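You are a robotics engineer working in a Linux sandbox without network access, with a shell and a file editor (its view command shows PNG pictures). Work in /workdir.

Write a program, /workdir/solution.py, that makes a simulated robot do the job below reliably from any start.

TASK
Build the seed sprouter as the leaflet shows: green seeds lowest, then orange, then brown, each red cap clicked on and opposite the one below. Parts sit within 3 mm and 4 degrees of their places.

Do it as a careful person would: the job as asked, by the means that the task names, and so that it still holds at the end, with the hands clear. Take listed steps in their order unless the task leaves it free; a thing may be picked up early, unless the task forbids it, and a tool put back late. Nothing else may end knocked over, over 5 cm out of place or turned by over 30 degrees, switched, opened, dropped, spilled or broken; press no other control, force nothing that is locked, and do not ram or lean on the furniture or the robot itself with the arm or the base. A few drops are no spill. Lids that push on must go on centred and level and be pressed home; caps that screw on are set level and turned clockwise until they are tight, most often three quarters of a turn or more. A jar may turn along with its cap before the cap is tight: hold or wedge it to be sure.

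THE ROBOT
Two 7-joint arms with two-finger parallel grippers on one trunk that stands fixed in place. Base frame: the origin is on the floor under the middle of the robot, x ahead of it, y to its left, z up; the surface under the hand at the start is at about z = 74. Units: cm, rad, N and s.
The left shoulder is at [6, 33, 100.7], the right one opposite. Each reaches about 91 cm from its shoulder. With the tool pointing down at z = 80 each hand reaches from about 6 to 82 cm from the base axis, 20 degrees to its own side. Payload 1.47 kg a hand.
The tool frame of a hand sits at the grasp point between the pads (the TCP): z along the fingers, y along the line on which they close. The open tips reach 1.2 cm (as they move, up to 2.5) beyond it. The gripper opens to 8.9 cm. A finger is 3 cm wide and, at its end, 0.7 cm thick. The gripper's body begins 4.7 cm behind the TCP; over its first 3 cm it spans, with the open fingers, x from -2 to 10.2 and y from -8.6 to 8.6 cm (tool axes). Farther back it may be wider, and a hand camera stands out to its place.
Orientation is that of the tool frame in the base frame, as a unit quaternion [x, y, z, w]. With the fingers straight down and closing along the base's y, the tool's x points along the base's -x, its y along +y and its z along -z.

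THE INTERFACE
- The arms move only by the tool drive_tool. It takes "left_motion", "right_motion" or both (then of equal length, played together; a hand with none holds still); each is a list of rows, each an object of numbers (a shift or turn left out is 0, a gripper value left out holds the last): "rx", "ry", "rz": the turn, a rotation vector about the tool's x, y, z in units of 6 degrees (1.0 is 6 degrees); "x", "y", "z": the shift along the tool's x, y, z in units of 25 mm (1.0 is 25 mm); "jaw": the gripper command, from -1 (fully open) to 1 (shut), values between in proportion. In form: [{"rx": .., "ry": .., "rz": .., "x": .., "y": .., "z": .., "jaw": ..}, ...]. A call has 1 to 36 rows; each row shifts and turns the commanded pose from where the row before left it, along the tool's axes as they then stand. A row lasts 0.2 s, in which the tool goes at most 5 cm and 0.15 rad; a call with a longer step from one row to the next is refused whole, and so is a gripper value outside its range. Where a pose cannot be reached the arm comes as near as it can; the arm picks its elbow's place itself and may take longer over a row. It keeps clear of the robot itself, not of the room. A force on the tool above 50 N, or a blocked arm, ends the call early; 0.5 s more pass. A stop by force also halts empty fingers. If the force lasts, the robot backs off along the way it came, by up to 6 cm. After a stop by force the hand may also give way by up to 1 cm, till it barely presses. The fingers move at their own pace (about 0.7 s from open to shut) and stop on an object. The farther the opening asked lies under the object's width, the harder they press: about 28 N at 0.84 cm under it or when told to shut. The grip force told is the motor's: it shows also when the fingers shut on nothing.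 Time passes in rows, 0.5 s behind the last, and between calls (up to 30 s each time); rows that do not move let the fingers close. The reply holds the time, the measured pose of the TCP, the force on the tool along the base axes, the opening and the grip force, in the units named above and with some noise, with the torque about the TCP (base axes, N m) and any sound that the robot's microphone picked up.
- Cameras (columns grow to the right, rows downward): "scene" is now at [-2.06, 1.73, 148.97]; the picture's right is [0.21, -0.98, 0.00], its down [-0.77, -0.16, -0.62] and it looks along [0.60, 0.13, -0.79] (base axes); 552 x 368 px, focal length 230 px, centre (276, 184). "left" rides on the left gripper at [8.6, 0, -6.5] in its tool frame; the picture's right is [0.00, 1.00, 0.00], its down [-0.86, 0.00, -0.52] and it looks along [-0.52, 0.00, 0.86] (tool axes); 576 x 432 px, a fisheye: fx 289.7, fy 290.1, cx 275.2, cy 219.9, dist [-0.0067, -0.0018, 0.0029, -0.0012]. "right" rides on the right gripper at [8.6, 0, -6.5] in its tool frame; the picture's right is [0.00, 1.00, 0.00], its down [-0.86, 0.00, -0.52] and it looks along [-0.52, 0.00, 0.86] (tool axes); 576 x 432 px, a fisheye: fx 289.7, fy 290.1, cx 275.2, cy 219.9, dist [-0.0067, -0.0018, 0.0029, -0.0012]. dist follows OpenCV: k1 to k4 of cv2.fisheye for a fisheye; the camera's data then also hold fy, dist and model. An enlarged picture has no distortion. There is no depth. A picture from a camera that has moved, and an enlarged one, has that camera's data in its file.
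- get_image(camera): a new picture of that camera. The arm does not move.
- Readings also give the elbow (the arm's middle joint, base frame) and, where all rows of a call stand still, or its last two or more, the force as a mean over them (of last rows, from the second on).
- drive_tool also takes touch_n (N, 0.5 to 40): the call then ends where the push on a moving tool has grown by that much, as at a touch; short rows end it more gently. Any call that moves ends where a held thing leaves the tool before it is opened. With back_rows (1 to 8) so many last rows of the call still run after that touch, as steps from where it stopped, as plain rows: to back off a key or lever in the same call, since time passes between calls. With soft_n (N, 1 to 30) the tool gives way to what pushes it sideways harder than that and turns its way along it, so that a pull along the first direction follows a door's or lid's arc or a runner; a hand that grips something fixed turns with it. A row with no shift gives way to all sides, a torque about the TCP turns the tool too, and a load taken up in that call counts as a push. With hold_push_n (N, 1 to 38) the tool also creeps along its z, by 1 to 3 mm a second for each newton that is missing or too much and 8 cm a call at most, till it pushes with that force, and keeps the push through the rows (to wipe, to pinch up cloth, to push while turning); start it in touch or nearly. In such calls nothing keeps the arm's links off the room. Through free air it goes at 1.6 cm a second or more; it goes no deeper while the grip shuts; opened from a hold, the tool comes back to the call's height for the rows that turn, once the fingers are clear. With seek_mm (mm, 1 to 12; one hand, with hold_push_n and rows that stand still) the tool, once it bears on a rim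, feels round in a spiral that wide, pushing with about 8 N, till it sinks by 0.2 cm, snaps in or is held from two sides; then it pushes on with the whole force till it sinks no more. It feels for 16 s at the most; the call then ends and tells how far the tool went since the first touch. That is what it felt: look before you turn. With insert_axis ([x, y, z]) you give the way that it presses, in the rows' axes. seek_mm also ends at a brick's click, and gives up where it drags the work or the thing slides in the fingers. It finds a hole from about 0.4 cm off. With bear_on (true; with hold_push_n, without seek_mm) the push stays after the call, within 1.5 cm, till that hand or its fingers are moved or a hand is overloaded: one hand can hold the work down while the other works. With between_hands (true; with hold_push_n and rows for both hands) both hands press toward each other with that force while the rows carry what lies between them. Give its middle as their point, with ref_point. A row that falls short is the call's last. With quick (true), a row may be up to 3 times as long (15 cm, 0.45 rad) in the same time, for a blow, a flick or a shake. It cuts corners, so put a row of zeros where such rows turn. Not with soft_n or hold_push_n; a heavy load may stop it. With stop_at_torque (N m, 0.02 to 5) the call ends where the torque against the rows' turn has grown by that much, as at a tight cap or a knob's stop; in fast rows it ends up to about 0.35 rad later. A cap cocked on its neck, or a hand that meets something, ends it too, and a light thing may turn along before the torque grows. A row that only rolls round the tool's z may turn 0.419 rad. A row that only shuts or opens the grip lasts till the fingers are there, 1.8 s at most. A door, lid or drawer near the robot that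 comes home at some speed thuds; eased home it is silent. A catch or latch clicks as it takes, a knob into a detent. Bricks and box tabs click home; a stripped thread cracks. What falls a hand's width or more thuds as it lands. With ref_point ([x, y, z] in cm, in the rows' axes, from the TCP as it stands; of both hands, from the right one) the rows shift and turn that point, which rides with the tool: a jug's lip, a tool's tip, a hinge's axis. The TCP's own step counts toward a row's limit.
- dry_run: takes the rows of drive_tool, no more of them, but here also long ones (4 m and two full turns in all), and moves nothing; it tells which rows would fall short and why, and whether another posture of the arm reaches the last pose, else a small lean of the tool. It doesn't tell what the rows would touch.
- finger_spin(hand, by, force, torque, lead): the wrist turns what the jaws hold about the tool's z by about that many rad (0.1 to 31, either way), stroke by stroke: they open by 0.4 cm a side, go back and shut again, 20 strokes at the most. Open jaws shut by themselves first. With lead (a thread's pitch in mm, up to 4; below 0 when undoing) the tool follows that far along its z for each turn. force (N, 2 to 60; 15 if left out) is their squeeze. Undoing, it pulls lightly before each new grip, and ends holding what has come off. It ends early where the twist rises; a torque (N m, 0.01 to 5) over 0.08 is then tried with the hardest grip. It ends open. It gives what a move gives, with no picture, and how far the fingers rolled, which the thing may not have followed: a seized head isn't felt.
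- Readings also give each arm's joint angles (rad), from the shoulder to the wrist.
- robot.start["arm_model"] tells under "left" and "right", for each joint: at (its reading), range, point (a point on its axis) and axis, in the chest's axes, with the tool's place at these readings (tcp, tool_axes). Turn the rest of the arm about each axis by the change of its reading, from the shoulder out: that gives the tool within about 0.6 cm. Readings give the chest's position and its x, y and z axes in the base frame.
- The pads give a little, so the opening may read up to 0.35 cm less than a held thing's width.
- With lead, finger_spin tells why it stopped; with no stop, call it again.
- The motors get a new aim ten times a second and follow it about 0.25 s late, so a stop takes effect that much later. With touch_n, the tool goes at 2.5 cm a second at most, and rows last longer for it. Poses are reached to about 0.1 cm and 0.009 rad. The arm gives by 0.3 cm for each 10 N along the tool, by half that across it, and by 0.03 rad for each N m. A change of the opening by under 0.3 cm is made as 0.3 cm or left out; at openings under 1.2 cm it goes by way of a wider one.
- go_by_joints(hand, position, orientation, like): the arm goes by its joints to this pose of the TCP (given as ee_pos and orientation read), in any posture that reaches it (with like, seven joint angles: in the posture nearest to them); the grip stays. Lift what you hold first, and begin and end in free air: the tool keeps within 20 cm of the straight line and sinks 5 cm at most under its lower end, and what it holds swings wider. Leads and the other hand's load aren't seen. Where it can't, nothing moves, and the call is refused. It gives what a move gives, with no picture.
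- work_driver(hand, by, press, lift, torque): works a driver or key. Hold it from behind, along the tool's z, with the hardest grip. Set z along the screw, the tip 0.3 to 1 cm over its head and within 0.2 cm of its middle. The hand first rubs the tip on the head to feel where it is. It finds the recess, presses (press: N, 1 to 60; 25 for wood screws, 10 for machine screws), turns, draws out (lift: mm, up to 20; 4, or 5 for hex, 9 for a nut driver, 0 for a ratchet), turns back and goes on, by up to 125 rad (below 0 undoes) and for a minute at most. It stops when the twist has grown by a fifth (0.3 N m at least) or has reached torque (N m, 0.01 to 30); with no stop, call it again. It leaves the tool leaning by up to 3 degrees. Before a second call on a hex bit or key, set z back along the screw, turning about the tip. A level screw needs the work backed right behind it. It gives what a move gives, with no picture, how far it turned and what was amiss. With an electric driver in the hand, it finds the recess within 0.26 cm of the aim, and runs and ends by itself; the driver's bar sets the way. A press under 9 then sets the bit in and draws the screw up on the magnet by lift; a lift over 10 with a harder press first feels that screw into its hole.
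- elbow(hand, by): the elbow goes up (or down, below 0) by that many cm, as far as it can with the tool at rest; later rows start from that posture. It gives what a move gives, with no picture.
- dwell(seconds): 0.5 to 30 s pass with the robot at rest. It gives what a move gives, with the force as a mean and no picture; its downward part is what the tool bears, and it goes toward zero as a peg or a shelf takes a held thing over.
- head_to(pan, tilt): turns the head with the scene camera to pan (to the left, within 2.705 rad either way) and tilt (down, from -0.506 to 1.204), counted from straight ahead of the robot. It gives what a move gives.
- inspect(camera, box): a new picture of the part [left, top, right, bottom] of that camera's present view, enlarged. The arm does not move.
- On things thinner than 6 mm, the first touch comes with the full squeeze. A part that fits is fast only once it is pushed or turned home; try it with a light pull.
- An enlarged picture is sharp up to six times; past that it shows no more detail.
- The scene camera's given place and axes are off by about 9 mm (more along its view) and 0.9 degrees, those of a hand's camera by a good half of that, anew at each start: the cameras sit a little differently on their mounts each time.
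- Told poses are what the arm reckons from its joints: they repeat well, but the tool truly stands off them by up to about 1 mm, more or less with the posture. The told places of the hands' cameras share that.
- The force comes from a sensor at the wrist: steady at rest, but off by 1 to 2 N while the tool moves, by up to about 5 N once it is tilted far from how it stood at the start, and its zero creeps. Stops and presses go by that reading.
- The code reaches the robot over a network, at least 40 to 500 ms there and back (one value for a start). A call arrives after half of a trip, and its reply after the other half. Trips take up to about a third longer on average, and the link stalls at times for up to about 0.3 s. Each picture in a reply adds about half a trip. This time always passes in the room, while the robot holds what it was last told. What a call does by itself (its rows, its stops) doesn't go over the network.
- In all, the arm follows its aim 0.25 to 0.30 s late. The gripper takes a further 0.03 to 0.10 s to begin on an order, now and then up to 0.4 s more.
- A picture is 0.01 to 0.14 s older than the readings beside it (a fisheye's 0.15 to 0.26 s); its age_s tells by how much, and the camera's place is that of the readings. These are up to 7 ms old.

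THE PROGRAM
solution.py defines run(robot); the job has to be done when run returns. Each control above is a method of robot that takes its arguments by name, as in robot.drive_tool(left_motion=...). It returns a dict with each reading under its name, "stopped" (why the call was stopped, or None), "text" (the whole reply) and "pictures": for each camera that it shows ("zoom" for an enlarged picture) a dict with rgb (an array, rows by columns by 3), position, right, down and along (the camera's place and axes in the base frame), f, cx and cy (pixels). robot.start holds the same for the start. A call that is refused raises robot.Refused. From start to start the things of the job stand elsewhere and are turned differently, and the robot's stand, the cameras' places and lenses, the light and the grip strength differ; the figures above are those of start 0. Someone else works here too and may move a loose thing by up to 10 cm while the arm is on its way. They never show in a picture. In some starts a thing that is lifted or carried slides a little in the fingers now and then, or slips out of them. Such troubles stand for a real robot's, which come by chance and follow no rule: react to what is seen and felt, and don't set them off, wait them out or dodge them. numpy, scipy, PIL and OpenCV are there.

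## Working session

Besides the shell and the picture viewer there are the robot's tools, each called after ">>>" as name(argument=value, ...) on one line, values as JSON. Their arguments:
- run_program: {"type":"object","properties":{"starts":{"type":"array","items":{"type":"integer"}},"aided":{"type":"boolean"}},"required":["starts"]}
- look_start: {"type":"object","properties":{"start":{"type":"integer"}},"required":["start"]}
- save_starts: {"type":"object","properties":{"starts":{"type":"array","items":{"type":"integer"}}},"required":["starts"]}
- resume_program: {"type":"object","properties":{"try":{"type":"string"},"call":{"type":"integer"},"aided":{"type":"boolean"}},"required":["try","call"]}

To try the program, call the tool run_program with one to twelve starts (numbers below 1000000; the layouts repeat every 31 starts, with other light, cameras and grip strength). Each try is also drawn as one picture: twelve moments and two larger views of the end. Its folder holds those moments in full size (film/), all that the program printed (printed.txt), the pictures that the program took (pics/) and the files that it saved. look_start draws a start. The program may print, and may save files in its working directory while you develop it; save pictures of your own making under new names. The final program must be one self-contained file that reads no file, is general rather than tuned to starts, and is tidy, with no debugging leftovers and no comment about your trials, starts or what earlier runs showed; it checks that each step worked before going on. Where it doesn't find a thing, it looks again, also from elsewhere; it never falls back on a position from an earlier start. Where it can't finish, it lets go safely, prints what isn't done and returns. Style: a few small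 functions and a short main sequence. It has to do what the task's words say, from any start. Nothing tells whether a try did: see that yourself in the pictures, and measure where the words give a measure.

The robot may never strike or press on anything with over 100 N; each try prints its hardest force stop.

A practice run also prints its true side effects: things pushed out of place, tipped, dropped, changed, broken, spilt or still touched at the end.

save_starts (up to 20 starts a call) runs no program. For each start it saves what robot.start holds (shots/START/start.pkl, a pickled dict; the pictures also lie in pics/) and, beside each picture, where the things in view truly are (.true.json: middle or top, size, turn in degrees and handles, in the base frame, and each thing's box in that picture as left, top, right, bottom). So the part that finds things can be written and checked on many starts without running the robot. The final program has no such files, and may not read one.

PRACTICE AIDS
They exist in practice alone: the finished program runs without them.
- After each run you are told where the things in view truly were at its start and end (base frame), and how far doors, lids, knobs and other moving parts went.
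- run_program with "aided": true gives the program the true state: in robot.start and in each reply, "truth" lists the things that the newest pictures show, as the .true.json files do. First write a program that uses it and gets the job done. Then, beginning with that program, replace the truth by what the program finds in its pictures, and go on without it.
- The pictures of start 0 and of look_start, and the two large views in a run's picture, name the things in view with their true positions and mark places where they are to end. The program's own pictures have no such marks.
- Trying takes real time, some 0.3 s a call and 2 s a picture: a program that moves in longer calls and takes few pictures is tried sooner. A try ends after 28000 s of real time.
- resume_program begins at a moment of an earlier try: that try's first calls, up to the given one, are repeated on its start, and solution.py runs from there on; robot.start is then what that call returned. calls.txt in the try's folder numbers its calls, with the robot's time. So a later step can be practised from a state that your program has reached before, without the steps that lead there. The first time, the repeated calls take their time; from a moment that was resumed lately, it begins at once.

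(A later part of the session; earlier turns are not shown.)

```bash
cd /workdir && cat src/c_arm.py && cat dev.py
```

```text
# ---------------------------------------------------------------- arms

class Arm:
    FLIP = np.array([-1, 1, -1])                        # between the hand's axes and the tool's
    POSTURE = [0.4, -0.5, -0.4, 2.4, -0.2, 1.3, -1.3]   # joints with the elbow up, far from their limits

    def __init__(self, robot, side):
        self.robot, self.side, self.sign = robot, side, 1 if side == 'left' else -1
        model = robot.start['arm_model'][side]
        self.shoulder, self.limits = np.add(model['point'][0], robot.start['chest position']), np.array(model['range'])
        self.home = frame(33, self.sign * 45, 104, self.sign * 120)
        self.mount, self.snapped = np.zeros(6), False
        self.load = self.origin = None   # the part held, in the hand's frame, and the hand's pose when it took it
        self.gape = 6.0                  # the opening with which the fingers came to their load
        self.read(robot.start)

    def read(self, reply):
        self.hand = frame(*reply[self.side + '_ee_pos'])
        self.hand[:3, :3] = Rotation.from_quat(reply[self.side + '_orientation']).as_matrix() * self.FLIP
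        self.opening, self.joints = reply[self.side + '_opening'], np.array(reply[self.side + '_joint angles'])
        self.force = np.array(reply.get(self.side + '_mean force', reply[self.side + '_wrist_force']))
        self.snapped |= any('heard' in line and 'snap' in line for line in reply['text'].splitlines())
        return reply['stopped']

    def held(self):
        return self.load._replace(frame=self.hand @ self.load.frame)

    def body(self, opening):
        """Points of the fingers, camera, wrist and load, in the hand's frame."""
        bulk = [(frame(), np.array([-11, -3, 4.7]), np.array([0, 3, 11])), block(frame(), 5, 8, 18)]
        return points_in(finger_boxes(frame(), opening) + bulk + (boxes_of(self.load) if self.load else []))

    def twist(self, hand):
        """The hand's yaw from the line shoulder to hand, counted the way the wrist can turn."""
        twist = self.sign * (heading(hand[:2, 0]) - heading(hand[:2, 3] - self.shoulder[:2]))
        mid = 180 + (np.degrees(self.joints[6]) if hand is self.hand else 3)
        return (twist - mid + 180) % 360 + mid - 180

    def strain(self, hand):
        """How awkward a pose is: under 1 is easy, infinite is out of reach."""
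        x, y, z = apply(inv(hand), self.shoulder)
        span, twist = np.hypot(z - 24.7, np.hypot(x, y) - 7.6), self.twist(hand)
        if not (20 < span < 63.8 and 25 < twist < 345):
            return np.inf
        return ((span - 44) / 16) ** 4 + ((twist - 180) / 135) ** 4

    def path(self, goals, step, turn):
        hands = []
        for start, goal in zip([self.hand, *goals], goals):
            ends = [pose_of(start), pose_of(goal)]
            for pose, hand in zip(ends, (start, goal)):
                pose[3] = heading(hand[:2, 3] - self.shoulder[:2]) + self.sign * self.twist(hand)
            change = ends[1] - ends[0]
            count = int(max(norm(change[:3]) / step, norm(change[3:]) / turn)) + 1
            hands += [frame(*pose) for pose in np.linspace(*ends, count + 1)[1:]]
        return hands

    def rows(self, hands):
        rows = []
        for here, there in zip([self.hand, *hands], hands):
            delta = inv(here) @ there
            spin = Rotation.from_matrix(delta[:3, :3]).as_rotvec(degrees=True)
            numbers = np.r_[delta[:3, 3] * self.FLIP / 2.5, spin * self.FLIP / 6]
            rows.append(dict(zip(('x', 'y', 'z', 'rx', 'ry', 'rz'), numbers.tolist())))
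        return rows

    def drive(self, rows, **options):
        """Plays the rows. Gives the reason if they were stopped."""
        for first in range(0, len(rows), 36):
            try:
                stopped = self.read(self.robot.drive_tool(**{self.side + '_motion': rows[first:first + 36]}, **options))
            except self.robot.Refused as refusal:
                raise Mishap(f'a move of the {self.side} arm was refused') from refusal
            if stopped and self.load and 'left the tool' in stopped:
                lost, self.load = self.load, None
                raise Mishap(f'the {lost.kind} slipped out of the fingers')
            if stopped:
                return stopped

    def move(self, *goals):
        """Goes through the goals and comes to rest at the last."""
        for way in (goals, goals[-1:], goals[-1:]):
            stopped = self.drive(self.rows(self.path(way, 3.0, 6.5)) + [{}] * 2)
            if stopped:
                raise Mishap(f'the {self.side} arm was stopped: {stopped}')
            if np.abs(self.hand - goals[-1]).max() < 0.3:
                return
        raise Mishap(f'the {self.side} arm fell short')

    def creep(self, goals, step, force):
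        return self.drive(self.rows(self.path(goals, step, 1.0)), touch_n=force)

    def feel(self, goal, step=0.2, force=3.5):
        """Goes slowly down toward goal until it touches twice at the same height. Gives the height left to go."""
        for _ in range(4):
            height = self.hand[2, 3]
            if not self.creep([goal], step, force) or height - self.hand[2, 3] < 0.25:
                break
        return self.hand[2, 3] - goal[2, 3]

    def rise(self, by):
        self.drive(self.rows(self.path([raised(self.hand, 1), raised(self.hand, by)], 1.0, 2.0)) + [{}])

    def set_jaws(self, opening):
        self.drive([{'jaw': 1 - 2 * opening / 8.9}])

    def release(self):
        self.load = None
        self.set_jaws(self.gape)
        self.rise(HOVER)

    def can_follow(self, *goals):
        try:
            reply = self.robot.dry_run(**{self.side + '_motion': self.rows(self.path(goals, 25, 60))})
        except self.robot.Refused:
            return False
        return not any('fall short' in key for key in reply)

    def is_cramped(self):
        """Whether the wrist has flipped over or a joint of the shoulder is near its end."""
        return self.joints[5] < 0 or np.abs(self.limits - self.joints[:, None])[:3].min() < 0.5

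    def relax(self):
        """At home, brings the joints back to their easy posture."""
        if np.abs(self.joints - self.POSTURE).max() > 0.8:
            turn = Rotation.from_matrix(self.home[:3, :3] * self.FLIP).as_quat()
            with suppress(self.robot.Refused):
                self.read(self.robot.go_by_joints(hand=self.side, position=self.home[:3, 3].tolist(),
                                                  orientation=turn.tolist(), like=self.POSTURE))

    def view(self, blinds=()):
        blinds = [*blinds, *finger_boxes(self.hand, self.opening)]
        return View(self.robot.get_image(camera=self.side)['pictures'][self.side], self.mount, blinds)

    def view_of(self, part):
        """A picture to fit part to: an enlarged one for a cap."""
        if part.kind != 'cap':
            return self.view()
        lens = dict(self.robot.start['pictures'][self.side], position=apply(self.hand, CAMERA))
        lens['right'], lens['down'], lens['along'] = CAMERA_AXES @ self.hand[:3, :3].T
        aim = View(lens, self.mount)
        half = max(3 / aim.pixel_size(middle(part)), 48)
        pixel = np.clip(aim.project(middle(part)), half, np.array(lens['rgb'].shape[1::-1]) - half)
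        box = [int(edge) for edge in (*(pixel - half), *(pixel + half))]
        return View(self.robot.inspect(camera=self.side, box=box)['pictures']['zoom'], self.mount)

    def lookout(self, eye, tilt, twist):
        """A hand pose with about this twist that puts the camera at eye, or as near to it as the arm gets."""
        for back in range(0, 30, 4):
            place = eye + np.r_[(self.shoulder - eye)[:2] * back / apart(eye, self.shoulder), 0]
            hands = [frame(*place, yaw, tilt) @ frame(*-CAMERA) for yaw in range(0, 360, 15)]
            for hand in sorted(hands, key=lambda h: self.strain(h) + abs(self.twist(h) - twist) / 60)[:3]:
                if np.isfinite(self.strain(hand)) and self.can_follow(hand):
                    return hand
        raise Mishap(f'the {self.side} camera cannot be brought there')


# ---- development logging (not part of the final program)
import pickle, time, traceback
_run = run
_LOG = open('log.txt', 'w', buffering=1)
_S = dict(truth=[], n=0, depth=0, t=0)
_KIND = {'drip bowl': 'bowl', 'sprouting tier': 'tier', 'sprouter lid': 'lid', 'bean seed grid': 'grid', 'lentil seed grid': 'grid', 'radish seed grid': 'grid', 'siphon cap': 'cap'}
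np.set_printoptions(suppress=True, linewidth=200)
def _f(x):
    if isinstance(x, Part):
        p = pose_of(x.frame); m = middle(x)
        if x.kind == 'cap': p[3:] = heading(x.frame[:, 2]), lean(x.frame), 0
        s = f"{x.kind}{':' + x.seeds if x.seeds else ''}({m[0]:.2f} {m[1]:.2f} {m[2]:.2f} | {p[3]:.1f} {p[4]:.1f} {p[5]:.1f})"
        ts = [t for t in _S['truth'] if _KIND.get(t['name']) == x.kind]
        if ts and m[2] > 50:
            t = min(ts, key=lambda t: norm(m - t['centre']))
            s += f" err{np.round(m - t['centre'], 2)} {(p[3] - t['yaw'] + 45) % 90 - 45:.1f} tt{t['tilt']}"
        return s
    if isinstance(x, Plan): return f"{x.arm.side} grip{_f(x.grip.frame)} goal{_f(x.goal)}"
    if isinstance(x, Arm): return x.side
    if isinstance(x, View): return 'view'
    if isinstance(x, np.ndarray): return str(np.round(pose_of(x), 1) if x.shape == (4, 4) else np.round(x, 2))
    if isinstance(x, (float, np.floating)): return f'{x:.2f}'
    if isinstance(x, tuple): return '(' + ', '.join(map(_f, x)) + ')'
    if isinstance(x, list): return f'[{len(x)}]'
    if callable(x): return ''
    return str(x)
def _log(*a): print(f"{_S['n']:4d} " + ' ' * _S['depth'] + ' '.join(map(_f, a)), file=_LOG)
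def _wrap(cls, name, before=True, extra=None):
    fn = getattr(cls, name)
    def w(self, *a, **k):
        if before: _log('>', name, *a)
        _S['depth'] += 1
        try: r = fn(self, *a, **k)
        except Mishap as e:
            if not hasattr(e, 'logged'): _log('!! MISHAP', name, e); e.logged = 1
            raise
        finally: _S['depth'] -= 1
        if name not in ('take', 'fit_in', 'set_down') and (r is not None or extra or not before): _log('<', name, *(a if before is False else ()), '=', r, *(extra(self, *a) if extra else ()))
        return r
    setattr(cls, name, w)
for _n in ('install', 'click_cap'): _wrap(Builder, _n)
_take = Builder.take
_PLANT = dict(cap=0, grid=0)
def _t(s, plan, part):
    _take(s, plan, part); arm = plan.arm; level = round((s.rim.frame[2, 3] - 77.8) / 4)
    key = (part.kind, level); _PLANT.setdefault(key, _PLANT.get(part.kind, 0))
    if _PLANT[key] > 0 and arm.side == 'left':
        _PLANT[key] -= 1; R = _RNG
        if part.kind == 'cap': at = frame(yaw=90 * R.integers(4)) @ (frame(4.4, R.choice([4.4, 3.8, R.uniform(-4, 4)]), 5.3) if R.random() < 0.7 else frame(7.3, R.uniform(-5, 5), 5.3))
        else: at = frame(*R.uniform(-2.5, 2.5, 2), 7)
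        spot = (s.rim.frame @ at)[:3, 3]
        hands = [frame(*spot, R.uniform(0, 360), R.uniform(0, 24)) @ frame(z=3.2) for _ in range(6)]
        s.travel(arm, min(hands, key=arm.strain)); arm.release(); _log('~ PLANTED', part.kind, at[:2, 3])
        raise Mishap('TEST plant')
Builder.take = _t
for _n in ('study', 'plan', 'inspect', 'take', 'restage', 'fit_in', 'set_down', 'rake'): _wrap(Builder, _n, None)
_wrap(Builder, 'calibrate', False, lambda s, arm, *a: (arm.mount,))
_wrap(Builder, 'scan', False, lambda s, *a: (' '.join(f"{t.kind[0]}{(t.seeds or '')[:1]}{middle(t)[0]:.0f},{middle(t)[1]:.0f}" for t in s.things),))
_wrap(Arm, 'feel', False, lambda s, g, *a: ('off', (s.hand - g)[:2, 3], 'F', s.force))
_creep = Arm.creep
def _c(s, goals, *a):
    r = _creep(s, goals, *a)
    if len(goals) > 1: _log('hook', str(r)[:60], 'off', (s.hand - goals[-1])[:3, 3], 'F', s.force)
    return r
Arm.creep = _c
_kerbs = kerbs_by
def kerbs_by(view, cap):
    r = _kerbs(view, cap)
    if r: _log('kerb', r[0][0], r[0][1])
    return r
def _wrist(start, side, joints):
    m = start['arm_model'][side]; p = np.array(m['point'][5], float)
    for i in range(4, -1, -1):
        p = Rotation.from_rotvec(np.array(m['axis'][i]) * (joints[i] - m['at'][i])).apply(p - m['point'][i]) + m['point'][i]
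    return p + start['chest position']
_fit = fit
def fit(view, part, doubt, about=None):
    r = _fit(view, part, doubt, about)
    if doubt is KNOWN or doubt is HELD:
        a = frame(*middle(part)) if about is None else about
        _log('fit', 'HELD' if doubt is HELD else 'KNOWN', r[0], 'share', r[1], 'step', np.round(pose_of(inv(a) @ r[0].frame @ inv(part.frame) @ a), 2))
        pickle.dump((view.picture, view.mount, view.blinds, tuple(part), doubt, about), open(f"fit{_S['n']:04d}_{part.kind}_{'H' if doubt is HELD else 'K'}.pkl", 'wb'))
    return r
_STRESS = {}
_PLANT.update(cap=3, grid=2); Builder.ATTEMPTS = 30
_LEFT, _ARMS = dict(cap=6, grid=4, tier=2, lid=1), {}
_init = Arm.__init__
def _i(s, robot, side): _init(s, robot, side); _ARMS[side] = s
Arm.__init__ = _i
class _Robot:
    def __init__(s, r): s.r = r; s.start = r.start; s.Refused = r.Refused
    def __getattr__(s, name):
        def call(**k):
            _S['n'] += 1
            if name == 'drive_tool' and 'touch_n' not in k and _STRESS:
                key = list(k)[0]; arm = _ARMS.get(key.split('_')[0]); rows = k[key]
                if arm and arm.load and len(rows) > 6 and _LEFT.get(arm.load.kind, 0) > 0 and _RNG.random() < _STRESS.get(arm.load.kind, 0) * len(rows) / 60:
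                    _LEFT[arm.load.kind] -= 1
                    i = _RNG.integers(0, len(rows) - 3); rows = [dict(row) for row in rows[:i + 3]]
                    rows[i]['jaw'] = 1 - 2 * (arm.opening + 0.9) / 8.9
                    r = dict(s.r.drive_tool(**{key: rows})); r['stopped'] = 'TEST: the held thing left the tool'
                    _log('~ TESTDROP', arm.load.kind, str(r[arm.side + '_ee_pos']))
                    return r
            try: r = getattr(s.r, name)(**k)
            except s.r.Refused as e: _log('REFUSED', name, e); raise
            if r.get('truth') and name in ('get_image', 'inspect'): _S['truth'] = r['truth']
            heard = [l for l in r['text'].splitlines() if 'heard' in l]
            if heard or (r['stopped'] and 'touch_n' not in k): _log('~', name, str(r['stopped']).split('; the commanded')[0], *heard)
            elif r['stopped'] and 'as much as was asked' not in str(r['stopped']): _log('~', name, r['stopped'])
            if name == 'dry_run' and any('fall short' in key for key in r): _log('~ dry', str([v for key, v in r.items() if 'fall short' in key])[:160])
            if name == 'go_by_joints': _log('~ joints', str(r[k['hand'] + '_joint angles']))
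            if name == 'drive_tool' and len(list(k.values())[0]) == 3 and abs(list(k.values())[0][0].get('z', 0) - 0.1) < 0.004: _log('~ press', str(r.get('left_mean force')), str(r['left_ee_pos']))
            if name == 'drive_tool':
                side = list(k)[0].split('_')[0]; j = r[side + '_joint angles']; w = _wrist(s.start, side, j)
                if w[2] < 88 or r[side + '_elbow'][2] < 95 or j[5] < 0: _log('low', side, w, str(r[side + '_elbow']), str(j))
            return r
        return call
def run(robot):
    global _RNG
    t = time.process_time(); _RNG = np.random.default_rng(int(robot.start['pictures']['scene']['rgb'].sum()))
    try: _run(_Robot(robot))
    except Exception: traceback.print_exc(file=_LOG); print('CRASH')
    print('calls', _S['n'], 'cpu', round(time.process_time() - t))
```

```bash
cd /workdir && cat src/d_cell.py
```

```text
# ---------------------------------------------------------------- grips

Grip = namedtuple('Grip', 'frame opening cost')   # frame: the hand's, in the part's frame
Plan = namedtuple('Plan', 'arm grip goal')
IN_TIPPING_HAND = frame(-0.3, 0, 2.1)             # the TCP from the middle of a cap that is to be tipped


def pinch(x, z, yaw, tilt):
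    """A hand that leans by tilt about its pads; upright, its TCP would stand at x and z."""
    return frame(x, 0, z - 1.5 + 1.3 * np.sin(np.radians(tilt)), yaw, tilt) @ frame(z=1.5)


def footing(part):
    """A level frame under the part; for a lying cap, its x points to the dome."""
    if not is_upset(part):
        return part.frame
    return frame(*middle(part), heading(part.frame[:, 2])) @ frame(z=-0.9 if is_lying(part) else -1.2)


def grips_on(part):
    """Tiers are taken by a wall, grids and the lid by the knob, caps by the barrel."""
    if part.kind == 'tier':
        return [Grip(frame(yaw=wall) @ pinch(5.875, 5.0, yaw, tilt), 2.4, tilt / 12)
                for wall, yaw, tilt in product(range(0, 360, 90), (90, 270), (0, 12, 24))]
    level = inv(part.frame) @ footing(part)
    if is_lying(part):
        return [Grip(level @ frame(yaw=yaw) @ pinch(x, 2.75, 0, tilt), 3.4 if yaw % 180 else 2.8,
                     tilt / 12 + (yaw % 180) / 90 + abs(x))
                for yaw, x, tilt in product(range(0, 360, 90), (-0.9, 0, 0.9), (0, 12, 24))]
    height, opening = {'grid': (3.3, 3.0), 'lid': (3.6, 4.2), 'cap': (3.2, 2.8)}[part.kind]
    askew = 0 if part.kind == 'cap' else 1.5
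    return [Grip(level @ pinch(0, height, yaw, tilt), opening, tilt / 12 + (askew if yaw % 90 else 0))
            for yaw, tilt in product(range(0, 360, 30), (0, 12, 24))]


def tipping_grip(cap):
    """The grip from which a turn of the wrist stands a lying cap up, or lays down one that is upside down."""
    hand = frame(*middle(cap), heading(-cap.frame[:, 2]) if lean(cap.frame) < 168 else -75, -15) @ IN_TIPPING_HAND
    return Grip(inv(cap.frame) @ hand, 2.8, 0)


def touches_on(cap, way, square):
    """Poses of the shut fingers on top of a cap, best with their tips reaching far behind it as seen along way."""
    top, touches = footing(cap)[:3, 3] + [0, 0, (1.8 if is_lying(cap) else 2.4) - 0.4], []
    for yaw, tilt, x, y in product(range(0, 360, 45), (0, 20), (-1, -0.5, 0, 0.5, 1), (-0.5, 0, 0.5)):
        tips = frame(*top, square + yaw) @ frame(x, y)
        behind = (top - apply(tips, list(product((-1.5, 1.5), (-0.7, 0.7), [0])))) @ way
        hand = tips @ frame(z=1.5 * np.sin(np.radians(tilt)), tilt=tilt) @ frame(z=TIP)
        touches.append(Grip(inv(cap.frame) @ hand, 0, tilt / 12 - behind.max()))
    return touches


def hooked_in(seat):
    """The way of a tier or the lid into a rim: one corner dips in and nudges the rim's, then the rest follows."""
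    corner = frame(5.6, 5.6, 0, 45)
    dipped = corner @ frame(tilt=5) @ inv(corner)
    inside, beyond = frame(-0.3, -0.3, 0.25), frame(0.25, 0.25, 0.25)
    way = raised(inside, 2) @ dipped, inside @ dipped, beyond @ dipped, beyond, frame(z=0.2)
    return [seat @ pose for pose in way]


def cheapest(options, count):
    """The options, each of which begins with its cost, that cost least."""
    return sorted((option for option in options if np.isfinite(option[0])), key=lambda option: option[0])[:count]


def hollow_boxes(tier):
    """What bounds the room in a tier: its walls and all beyond them, its stem and the stack under it."""
    walls = [(tier.frame @ frame(yaw=90 * k), np.array([5.72, -15, 0]), np.array([15, 15, 4.6])) for k in range(4)]
    return walls + [block(tier.frame @ frame(STEM), 0.6, 0, STEM_TOP), block(tier.frame, 6.1, -20, 0)]


# ---------------------------------------------------------------- the table and what is on it

class Bench:
    """Both arms, the loose things last seen and the stack, which is known by its top rim."""
    LOOKOUTS = [(56, 46), (56, 16), (57, -12), (40, -22), (38, 8), (38, 38), (70, -28), (72, 0),
                (70, 30), (66, 60), (46, 66), (54, -34)]

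    def __init__(self, robot):
        self.left, self.right = self.arms = Arm(robot, 'left'), Arm(robot, 'right')
        self.active, self.things, self.kerbs, self.rim = self.right, [], [], None
        self.chance, self.setbacks = np.random.default_rng(0), 0
        self.scene = None   # where the hand was at the latest mishap

    def stack(self):
        """The stack as a box, if it has been found."""
        return [block(self.rim.frame, 6.1, TABLE - self.rim.frame[2, 3], 4.6)] if self.rim else []

    def obstacles(self, but, place):
        """Boxes of all known things but one. The stack is hollow for a hand that works at a place within it."""
        others = [thing for thing in self.things if apart(middle(thing), middle(but)) > 1.5]
        within = abs(inv(self.rim.frame) @ place)[:2, 3].max() < 6
        boxes = self.kerbs + [box for thing in others for box in boxes_of(thing)]
        return boxes + (hollow_boxes(self.rim) if within else self.stack())

    def room(self, hand, body, boxes):
        """The least gap between body and boxes, and between the wrist and the stack."""
        return min(gap(apply(hand, body), boxes), gap(apply(hand, ring(7.6, 24.7)), self.stack()) - 7.5)

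    def make_way(self, arm):
        if arm is not self.active:
            self.park(self.active)
            self.active = arm

    def travel(self, arm, goal):
        """Goes up, across and down to goal, no higher than needed. A steep tilt is taken up only at the ends."""
        body, boxes = arm.body(arm.opening), self.stack() + [block(frame(), 200, 0, BOARD + 4.6)]
        for height in range(82, 116, 2):
            first, last = (raised(hand, max(height - hand[2, 3], 0)) for hand in (arm.hand, goal))
            eased = [hand @ frame(tilt=-lean(hand)) if lean(hand) > 40 else hand for hand in (first, last)]
            way = [first, *eased, last]
            across = arm.path(way, 4, 15)[len(arm.path(way[:1], 4, 15)) - 1:]
            if all(self.room(hand, body, boxes) > 1.2 for hand in across):
                break
        arm.move(*way, goal)

    def park(self, arm):
        self.travel(arm, arm.home)
        arm.relax()

    def look(self, arm, eye, tilt=20, twist=None):
        """Brings the camera to eye. After a setback the wrist is turned anew, so the fingers hide something else."""
        twist = twist or (150, 230, 90)[self.setbacks % 3]
        self.make_way(arm)
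        if arm.is_cramped():
            self.park(arm)
        self.travel(arm, arm.lookout(np.array(eye, float), tilt, twist))

    def scan(self, spot, arm=None):
        """Looks down on spot and notes the loose things there. Gives the arm and its view."""
        arm = arm or min(self.arms, key=lambda a: apart(a.shoulder, spot) - 8 * (a is self.active))
        self.look(arm, [*spot[:2], max(104, self.rim.frame[2, 3] + 20 if self.rim else 0)])
        view = arm.view(self.stack())
        found = find_caps(view, TABLE + 0.4)
        for kind in ('tier', 'grid', 'lid') + (() if self.rim else ('bowl',)):
            found += find_squares(view, kind, TABLE if kind == 'bowl' else BOARD)
        found = [thing for thing in found if any(apart(middle(thing), a.shoulder) < 82 for a in self.arms)]
        self.things = found + [thing for thing in self.things if not self.outdated(thing, view, found)]
        return arm, view

    @staticmethod
    def outdated(thing, view, found):
        if any(thing.kind == new.kind and apart(middle(thing), middle(new)) < SHAPES[new.kind].size for new in found):
            return True
        outline = middle(thing) + ring(0.7 * SHAPES[thing.kind].size, 0)
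        return apart(middle(thing), view.eye) < SIGHT - 5 and view.sees(outline).all()

    def study(self, thing):
        """A thing's exact pose, seen from right above. None if it is not there."""
        for _ in range(3):
            arm, view = self.scan(middle(thing))
            alike = [new for new in self.things if new.kind == thing.kind and apart(middle(new), middle(thing)) < 12]
            if not alike:
                return None
            moved, thing = thing, min(alike, key=lambda new: apart(middle(new), middle(thing)))
            if apart(middle(thing), middle(moved)) < 4:
                part = cap_pose(arm.view_of(thing), thing) if thing.kind == 'cap' else faced(view, thing)
                self.kerbs = kerbs_by(view, part) if part and is_lying(part) else []
                return part

    def search(self, kind, seeds=None):
        """Yields the loose parts of a kind: first round the latest mishap or as last seen, then from all over."""
        tried, first, self.scene = [], self.scene, None
        for spot in [first] + self.LOOKOUTS:
            if spot:
                self.scan(spot)
            hints = [thing for thing in self.things if thing.kind == kind]
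            for hint in sorted(hints, key=lambda t: (t.seeds != seeds, apart(middle(t), first or self.left.shoulder))):
                if all(apart(middle(hint), place) > 2 for place in tried):
                    tried.append(middle(hint))
                    part = self.study(hint)
                    if part and seeds in (None, part.seeds):
                        yield part
        raise Mishap(f'no {kind} is to be found where it can be taken')

    def sightings_of(self, arm, part):
        """Views of part from many sides, each with the part as fitted to it."""
        twists, tilts = (60, 110, 160, 210, 255, 300), (25, 0, 30, 5, 10, 28)
        for offset, tilt, twist in zip(ring(5, 20, 6)[::-1], tilts, twists):
            self.look(arm, middle(part) + offset, tilt, twist)
            view = arm.view()
            seen, share = fit(view, fit(view, part, LOOSE)[0], LOOSE)
            if share > 0.8:
                yield view, seen

    def calibrate(self, arm, spot):
        """Finds how the arm's camera sits, from views of the grid or lid nearest to spot."""
        self.scan(spot, arm)
        flat = [thing for thing in self.things if thing.kind in ('grid', 'lid')]
        if not flat:
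            raise Mishap('no grid or lid is to be seen')
        sightings = list(self.sightings_of(arm, min(flat, key=lambda thing: apart(middle(thing), spot))))
        mount = solve_mount(sightings) if len(sightings) > 4 else None
        if mount is None:
            raise Mishap(f'the views of the {arm.side} camera do not agree')
        arm.mount = mount
        return True

    # ------------------------------------------------------------ carrying

    def plan(self, arm, part, grips, goals, approach, extra=()):
        """The easiest clear way to take part and set it at one of the goals (cost, frame). None if there is none.

        The more setbacks there have been, the likelier it is to be another way than before.
        """
        bodies, options = {grip.opening: arm.body(grip.opening) for grip in grips}, []

        def crowding(grip, place):
            room = self.room(place @ grip.frame, bodies[grip.opening], [*self.obstacles(part, place), *extra])
            return np.inf if room < -0.1 else 3 * max(0.7 - room, 0)
        for grip in grips:
            grasp = part.frame @ grip.frame
            cost = grip.cost + arm.strain(grasp) + crowding(grip, part.frame)
            cost += (0.3 + self.setbacks) * self.chance.random()
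            for price, goal in goals if np.isfinite(cost) else ():
                release = goal @ grip.frame
                effort = arm.strain(release) + abs(arm.twist(grasp) - arm.twist(release)) / 400
                options.append((cost + price + effort + 0.3 * self.chance.random(), grip, goal))
        options = [(cost + crowding(grip, goal), grip, goal) for cost, grip, goal in cheapest(options, 150)]
        for _, grip, goal in cheapest(options, 12):
            self.make_way(arm)
            grasp, release = part.frame @ grip.frame, goal @ grip.frame
            if arm.can_follow(raised(grasp, 12), grasp, raised(grasp, 12), approach(release), release):
                return Plan(arm, grip, goal)

    def reach(self, plan, part):
        """Checks from close by that part is still there and feels its way down to it. Gives the part as now seen."""
        arm = plan.arm
        arm.gape = plan.grip.opening
        arm.set_jaws(arm.gape)
        self.travel(arm, raised(part.frame @ plan.grip.frame, HOVER))
        seen, share = fit(arm.view_of(part), part, KNOWN)
        if share < 0.45 or apart(middle(seen), middle(part)) > 0.8:
            raise Mishap(f'the {part.kind} is no longer where it was seen')
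        arm.move(raised(seen.frame @ plan.grip.frame, 4))
        if arm.feel(seen.frame @ plan.grip.frame) > 1.0:
            arm.release()
            raise Mishap(f'the fingers met something on their way to the {part.kind}')
        return seen

    def take(self, plan, part):
        arm, seen = plan.arm, self.reach(plan, part)
        grasp = seen.frame @ plan.grip.frame
        short = arm.hand[2, 3] - grasp[2, 3]
        arm.move(raised(grasp, short + 0.12 if short > 0.08 else 0))
        arm.set_jaws(0)
        if part.kind != 'tier' and arm.opening < 1.0:
            arm.release()
            raise Mishap(f'the fingers missed the {part.kind}')
        self.things = [thing for thing in self.things if apart(middle(thing), middle(part)) > 1.5]
        arm.load, arm.origin = seen._replace(frame=inv(arm.hand) @ seen.frame), arm.hand
        arm.rise(HOVER)

    def set_down(self, arm, hand):
        """Lowers the load at hand until it bears, on the board or the table, and lets go."""
        self.travel(arm, raised(hand, HOVER))
        arm.move(raised(hand, 2.5))
        arm.feel(raised(hand, -1.5), 0.12, 2.5)
        self.things.append(arm.held())
        arm.release()

    def put_back(self):
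        """Returns what a hand still holds after a mishap to where it was taken."""
        if self.active.load:
            self.set_down(self.active, self.active.origin)

    def free_spots(self, part):
        """Bare places for part within the left hand's reach, as (cost, place). White parts go on dark ground."""
        view = self.scan((44, 4))[1]
        spots = [(apart(spot, (40, 0)) / 20 + (8 * tone if SHAPES[part.kind].colour == 'white' else 0), spot)
                 for spot, tone in bare_spots(view, 3.5 if part.kind == 'cap' else 8.5)
                 if spot[0] > 30 and apart(spot, self.left.shoulder) < 64 and apart(spot, middle(part)) > 5
                 and gap(spot + [0, 0, 1], self.stack()) > 11]
        return cheapest(spots, 60)

    def shift(self, arm, part, grips, goals):
        """Carries part to one of the goals on the table. False if the arm has no way to do so."""
        plan = self.plan(arm, part, grips, goals, lambda hand: raised(hand, 8))
        if plan:
            self.take(plan, part)
            self.set_down(arm, plan.goal @ plan.grip.frame)
        return bool(plan)

    def rake(self, arm, cap):
        """Draws a cap that is hemmed in toward open ground, with the shut fingers lightly on top of it."""
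        boxes = self.obstacles(cap, cap.frame)
        way = max(ring(1.5, 0), key=lambda way: gap(middle(cap) + 2 * way + [0, 0, 2], boxes))
        plan = self.plan(arm, cap, touches_on(cap, way, heading(self.rim.frame[:, 0])),
                         [(0, frame(*way) @ cap.frame)], lambda hand: raised(hand, 8))
        if plan:
            self.reach(plan, cap)
            arm.creep([raised(arm.hand, -0.1), frame(*way[:2], -0.1) @ arm.hand], 0.15, 12)
            arm.rise(HOVER)
        return bool(plan)

    def restage(self, part):
        """Sets part down where the left hand can take it well. An upset cap is tipped, or laid so that it can be."""
        spots, foot = self.free_spots(part), footing(part)[:3, 3]
        goals = [(cost, frame(*spot + [0, 0, 0.4], yaw) @ frame(*-foot) @ part.frame)
                 for (cost, spot), yaw in product(spots[:20], range(0, 360, 90))]
        if is_upset(part):
            grip = tipping_grip(part)
            tipped = [(cost, frame(*spot + [0, 0, 1.75], yaw, 61) @ IN_TIPPING_HAND @ inv(grip.frame))
                      for (cost, spot), yaw in product(spots, (-60, -75))]
            if self.shift(self.right, part, [grip], tipped):
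                return True
            goals = [(cost + self.right.strain(goal @ grip.frame), goal) for cost, goal in goals]
        arms = sorted(self.arms, key=lambda arm: apart(arm.shoulder, middle(part)))
        return (any(self.shift(arm, part, grips_on(part), goals) for arm in arms)
                or part.kind == 'cap' and any(self.rake(arm, part) for arm in arms))


# ---------------------------------------------------------------- building

class Builder(Bench):
    ATTEMPTS = 24
    NUDGES = [(0, 0), (0, 0), (0.12, 0), (-0.12, 0), (0, 0.12), (0, -0.12)]

    def prepare(self):
        for arm in self.arms:
            arm.set_jaws(6)
            self.park(arm)
        for arm in reversed(self.arms):
            spots = sorted(self.LOOKOUTS[:6], key=lambda spot: (spot[0] < 50, -arm.sign * spot[1]))
            self.persist(lambda count: self.calibrate(arm, spots[count % 6]))
        self.persist(self.find_bowl)

    def find_bowl(self, _):
        self.rim = upright(next(self.search('bowl')))
        self.things = [thing for thing in self.things if thing.kind != 'bowl']
        return True

    def seats(self, kind):
        """The frames, on the present top of the stack, in which a part of this kind is at home."""
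        if kind == 'cap':
            return [self.rim.frame @ frame(STEM, 0, FLOOR + 0.1, yaw) for yaw in range(0, 360, 30)]
        if kind == 'grid':
            return [self.rim.frame @ frame(z=FLOOR)]
        yaws = [180] if kind == self.rim.kind == 'tier' else range(0, 360, 90)
        return [self.rim.frame @ frame(z=SHAPES[self.rim.kind].height - FOOT, yaw=yaw) for yaw in yaws]

    def is_home(self, part):
        offsets = [inv(seat) @ part.frame for seat in self.seats(part.kind)]
        if part.kind == 'cap':
            return norm(offsets[0][:2, 3]) < 0.7 and lean(offsets[0]) < 15
        return any(abs(offset[2, 3]) < 0.25 and lean(offset) < 1.8
                   and (part.kind != 'tier' or abs(heading(offset[:, 0])) < 45) for offset in offsets)

    def inspect(self, kind):
        """Looks down on the stack, following it if it was moved. Gives the part of this kind on it, if any."""
        base, centre = self.seats(kind)[0][2, 3], middle(self.rim)
        levels, half = {'cap': ((), 0), 'grid': ((0, 2, 4), 14)}.get(kind, ((0,), 19))
        for _ in range(3):
            self.look(self.left, [*centre[:2], middle(self.rim)[2] + 26])
            view = self.left.view()
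            found = [part for level in levels for part in find_squares(view, kind, base + level, half)]
            rims = [] if found and kind != 'grid' else outlines(view, self.rim.kind, self.rim.frame[2, 3], 19)
            if not rims + found:
                raise Mishap('the stack is not to be seen')
            centre = middle((rims + found)[0])
            if apart(centre, view.eye) < 3:
                break
        self.rim = upright(nearest_turn(rims[0], self.rim)) if rims else self.rim
        if kind == 'cap':
            return self.cap_in_tier(view)
        return (faced(view, found[0]) or found[0]) if found else None

    def cap_in_tier(self, view):
        floor = self.rim.frame[2, 3] + FLOOR
        hints = [hint for hint in find_caps(view, floor, 10) if gap(middle(hint), self.stack()) < -0.3]
        cap = cap_pose(self.left.view_of(hints[0]), hints[0]) if hints else None
        return cap and cap._replace(frame=raised(cap.frame, floor - footing(cap)[2, 3]))

    def vantage(self, hand):
        """A pose turned as hand is, from which the camera sees the stack's rim past the load."""
        turn = frame(0, 0, 0, *pose_of(hand)[3:])
        return frame(*middle(self.rim) + [*3 * turn[:2, 0], 22]) @ turn @ frame(*-CAMERA)

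    def measure_in_hand(self, hand):
        """Measures the stack's rim. Gives the load's frame in the hand, in which it may have slid."""
        arm = self.left
        self.travel(arm, self.vantage(hand))
        view, held = arm.view(), arm.held()
        close = arm.view_of(held) if held.kind == 'cap' else view
        slides = np.array([0, 0.5, 1, 1.5] if held.kind == 'tier' else [0])
        fits = [fit(close, held._replace(frame=raised(held.frame, -slide)), HELD, arm.hand @ frame(z=-1.5))
                for slide in slides]
        load, share = fits[np.argmax([share for _, share in fits] - 0.16 * slides)]
        if share < 0.4:
            raise Mishap(f'the {load.kind} is not seen in the fingers')
        view.blinds += boxes_of(load)
        rim, share = fit(view, self.rim, KNOWN)
        if share < 0.55:
            raise Mishap('the stack is no longer where it was seen')
        self.rim = upright(rim)
        return inv(arm.hand) @ load.frame

    def fit_in(self, plan):
        """Lowers the load into its seat, trying again a little to the side if it lands too high."""
        arm, seat = plan.arm, inv(self.rim.frame) @ plan.goal
        for nudge in self.NUDGES:
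            hold = inv(self.measure_in_hand(plan.goal @ plan.grip.frame)) @ frame(*nudge)
            place = self.rim.frame @ seat
            hand = place @ hold
            arm.move(raised(hand, 6.5))
            if arm.load.kind in ('tier', 'lid'):
                above, *way = [pose @ hold for pose in hooked_in(place)]
                arm.move(above)
                arm.creep(way, 0.12, 6)
            else:
                arm.move(raised(hand, 4.8 if arm.load.kind == 'grid' else 2))
            if -0.7 < arm.feel(raised(hand, -0.8), 0.14) - 0.8 < 0.28:
                return arm.release()
            arm.rise(HOVER)
        raise Mishap(f'the {arm.load.kind} does not go into its place')

    def click_cap(self):
        """Presses on the cap with shut fingers until it snaps on, yielding to any sideways push."""
        arm, top = self.left, FLOOR + SHAPES['cap'].height
        hand = min((self.rim.frame @ frame(STEM, 0, top + TIP, yaw) for yaw in (0, 180)), key=arm.strain)
        self.make_way(arm)
        arm.set_jaws(0)
        self.travel(arm, raised(hand, 4))
        arm.move(raised(hand, 2.2))
        rest = arm.force
        arm.feel(raised(hand, -0.3), 0.14)
        while not arm.snapped and arm.hand[2, 3] > hand[2, 3] - 1.6:
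            push = arm.force - rest
            if arm.drive(arm.rows([frame(*0.03 * push[:2], -0.25) @ arm.hand]) + [{}] * 2):
                break
        arm.rise(10)

    def bring(self, part):
        """Fits part if the left hand can do so as it lies, else sets it down afresh. False if neither can be done."""
        goals = [(0, seat) for seat in self.seats(part.kind)]
        cap = boxes_of(Part('cap', self.seats('cap')[0])) if part.kind == 'grid' else []
        grips = [] if is_upset(part) else grips_on(part)
        plan = self.plan(self.left, part, grips, goals, self.vantage, cap)
        if plan:
            self.take(plan, part)
            self.fit_in(plan)
        return bool(plan) or self.restage(part)

    def persist(self, attempt):
        """Repeats attempt until it reports success. A mishap only costs one of the attempts."""
        self.setbacks, trouble = 0, 'the part did not go into its place'
        for count in range(self.ATTEMPTS):
            try:
                self.put_back()
                if attempt(count):
                    return
            except Mishap as mishap:
                trouble, self.setbacks, self.scene = str(mishap), self.setbacks + 1, tuple(self.active.hand[:2, 3])
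        raise Mishap(trouble)

    def install(self, kind, seeds):
        """Works at one step until the stack is seen to have the part in its place."""
        def attempt(count):
            part = self.inspect(kind) if count else None
            if not part:
                next(loose for loose in self.search(kind, seeds) if self.bring(loose))
            elif not self.is_home(part):
                self.bring(part)
            elif kind == 'cap' and not self.left.snapped:
                self.click_cap()
            else:
                self.rim = upright(part) if kind == 'tier' else self.rim
                return True
        self.left.snapped = False
        self.persist(attempt)

    def withdraw(self):
        with suppress(Mishap):
            self.put_back()
        for arm in self.arms:
            with suppress(Mishap):
                self.park(arm)


def run(robot):
    builder, steps = Builder(robot), []
    for seeds in ('green', 'orange', 'brown'):
        steps += [('tier', None), ('cap', None), ('grid', seeds)]
    steps.append(('lid', None))
    try:
        builder.prepare()
        while steps:
            builder.install(*steps[0])
            steps.pop(0)
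    except Mishap as mishap:
        print(f'Stopped, as {mishap}. Not done:', ', '.join(' '.join(filter(None, step[::-1])) for step in steps))
    builder.withdraw()
```

```bash
cd /workdir && ls runs | tail -20 && cat sm.sh ev.sh && cat ds.py ld.py && cat e4.py | head -60 && cat e12.py
```

```text
015_start11
015_start12
015_start13
015_start14
015_start32
015_start4
015_start8
015_start9
016_start14
016_start33
016_start34
016_start36
016_start37
016_start38
016_start46
016_start9
017_start14
017_start37
017_start39
017_start41
#!/bin/sh
for d in runs/$1_start*; do echo "== $d"; grep -e MISHAP -e '~ drive' -e REFUSED -e Error -e '> install' $d/log.txt | grep -v -e snap -e 'left the tool' | sed -e 's/!! MISHAP/!!/' -e 's/> install //' -e 's/ None//' -e 's/  */ /g' | cut -c1-110 | tr '\n' ';' | cut -c1-${2:-1500}; echo; done
#!/bin/sh
# ev.sh run a b width
grep -v -e press -e ' low ' runs/$1/log.txt | awk -v a=$2 -v b=$3 '($1>=a && $1<=b)' | grep -e PLANTED -e MISHAP -e 'inspect = [a-z]' -e 'rake =' -e 'restage = F' -e install -e '~ drive' -e 'study = [a-z]' | grep -v -e 'TEST plant' -e snap | sed -e 's/  */ /g' -e 's/< //' | cut -c1-${4:-105} | uniq -f1
exec(open('ld.py').read())
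import re,time
from multiprocessing import Pool
KIND={'drip bowl':'bowl','sprouting tier':'tier','sprouter lid':'lid','bean seed grid':'grid','lentil seed grid':'grid','radish seed grid':'grid','siphon cap':'cap'}
LAY={}
for l in open('lay.txt'):
    if l.startswith('start'): cur=LAY.setdefault(int(l.split()[1]),[]); continue
    m=re.match(r'\s+([a-z ]+) \[([^\]]+)\] \[[^\]]+\] (\S+)',l)
    if m and m.group(1) in KIND: cur.append((KIND[m.group(1)],np.array(eval(m.group(2))),float(m.group(3)),m.group(1)))
RUNS=[d for d in sorted(glob.glob('runs/01[1245]_start*'))]
def mounts(d):
    t=open(d+'/log.txt').read()
    return {s:[float(x) for x in re.search(r'calibrate %s.*\[([^\]]+)\]\s*$'%s,t,re.M).group(1).split()] for s in('left','right')}
def pics(d):
    ms=mounts(d)
    for f in sorted(glob.glob(d+'/pics/*_left.json')+glob.glob(d+'/pics/*_right.json'),key=lambda f:int(f.split('/')[-1].split('_')[0])):
        n,side=f.split('/')[-1][:-5].split('_')
        if int(n)>0: yield int(n),np.array(json.load(open(f))['position']),f[:-5]+'.png',ms[side]
def layout(d): return LAY[int(d.split('start')[1])%31]
import json,glob,pickle,sys
exec(open('final.py').read())
np.set_printoptions(suppress=True,precision=2,linewidth=200)
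def load(path,mount=np.zeros(6),blinds=()):
    j=json.load(open(path[:-4]+'.json')); j['rgb']=cv2.cvtColor(cv2.imread(path),cv2.COLOR_BGR2RGB)
    return View(j,np.array(mount,float),blinds)
def hand_of(v):
    h=np.eye(4); h[:3,:3]=(np.linalg.inv(CAMERA_AXES)@v.axes).T; h[:3,3]=v.place-h[:3,:3]@CAMERA; return h
def loadb(path,mount,opening=6,blinds=()):
    v=load(path,mount); v.blinds=[*blinds,*finger_boxes(hand_of(v),opening)]; return v
exec(open('ev.py').read())
COL={'bean':'green','lent':'orange','radi':'brown'}
def work(s):
    log=[];st=dict(n=0,faced=0,unfaced=0,caps=0)
    for T,tag,side,v in views(s):
        if tag=='cap':
            ts=[t for k,t in truth_parts(T) if k=='cap']; t=min(ts,key=lambda t:apart(t['centre'],v.eye))
            g=Part('cap',frame(t['centre'][0]+.4,t['centre'][1]-.3,74.4))
            ways = [frame()] + [frame(yaw=yaw, tilt=90) for yaw in range(0, 360, 60)]
            t0=time.time(); r=[fit(v,g._replace(frame=frame(*middle(g)) @ way @ frame(z=-1.2)),LOOSE*[1,1,1,8,1,1]) for way in ways]
            r.sort(key=lambda x:-x[1]); c=r[0][0]
            oth=max(x[1] for x in r if x[0].frame[:3,2]@c.frame[:3,2]<0.8)
            log.append(f"{s} cap d={np.round(middle(c)-t['centre'],2)} lean {lean(c.frame):.0f}/{t['tilt']} yaw {(heading(c.frame[:,2])-t['yaw']+180)%360-180:.0f} share {r[0][1]:.2f} other {oth:.2f} {time.time()-t0:.1f}s")
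            continue
        for kind in ('tier','grid','lid','bowl'):
            got=set()
            for p in find_squares(v,kind,74 if kind=='bowl' else 74.8):
                t=match(T,p); st['n']+=1
                if not t: log.append(f'{s} {tag} FALSE {kind} {np.round(pose_of(p.frame),1)}'); continue
                got.add(id(t))
                if kind=='grid' and p.seeds!=COL[t['name'][:4]]: log.append(f'{s} {tag} COLOUR {t["name"]} {p.seeds} {apart(middle(p),v.eye):.0f}')
                if kind in('grid','tier'):
                    f=faced(v,p)
                    if f is None:
                        st['unfaced']+=1
                        if apart(middle(p),v.eye)<10: log.append(f'{s} {tag} unfaced {kind} {apart(middle(p),v.eye):.0f}')
                    elif abs((heading(f.frame[:,0])-t['yaw']+180)%360-180)>10: log.append(f'{s} {tag} FACING {kind} {apart(middle(p),v.eye):.0f}')
                    else: st['faced']+=1
            for k,t in truth_parts(T):
                c=np.array(t['centre'])
                if k==kind and id(t) not in got and apart(c,v.eye)<21 and v.sees(c+ring(8,0)).mean()>0.9: log.append(f"{s} {tag} miss {t['name']} {apart(c,v.eye):.0f}")
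        cs=find_caps(v,74.4); ts=[np.array(t['centre']) for k,t in truth_parts(T) if k=='cap']
        for c in cs:
            st['caps']+=1
            if min(apart(middle(c),t) for t in ts)>2: log.append(f'{s} {tag} FALSE cap {np.round(middle(c),1)}')
        for t in ts:
            if apart(t,v.eye)<21 and v.sees(t+ring(1.5,0)).all() and not any(apart(middle(c),t)<2 for c in cs): log.append(f'{s} {tag} miss cap {apart(t,v.eye):.0f}')
    return '\n'.join(log+[str(st)])
if __name__=='__main__':
    t=time.time(); print('\n'.join(Pool(2).map(work,STARTS))); print(time.time()-t)
exec(open('ds.py').read())
for d in sorted(glob.glob('runs/01[1-9]_start*')+glob.glob('runs/02*_start*')):
    if int(d.split('start')[1])%31 not in LAY or d<(sys.argv[1:] or [''])[0]: continue
    known=[c[:2] for k,c,y,n in layout(d)]; out=[]; drop=0
    for l in open(d+'/log.txt'):
        m=re.search(r'plan = .*goal\[\s*(\S+)\s+(\S+)',l)
        if m: known.append(np.array([float(m.group(1)),float(m.group(2))]))
        if 'slipped' in l: out.append('slip')
        m=re.search(r'study = (\w+)[:\w]*\((\S+) (\S+)',l)
        if m:
            p=np.array([float(m.group(2)),float(m.group(3))]); dd=min(norm(p-k) for k in known)
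            if dd>1.5: out.append(f'{l.split()[0]}:{m.group(1)} {dd:.1f}'); known.append(p)
    print(d[5:],' '.join(out))
```

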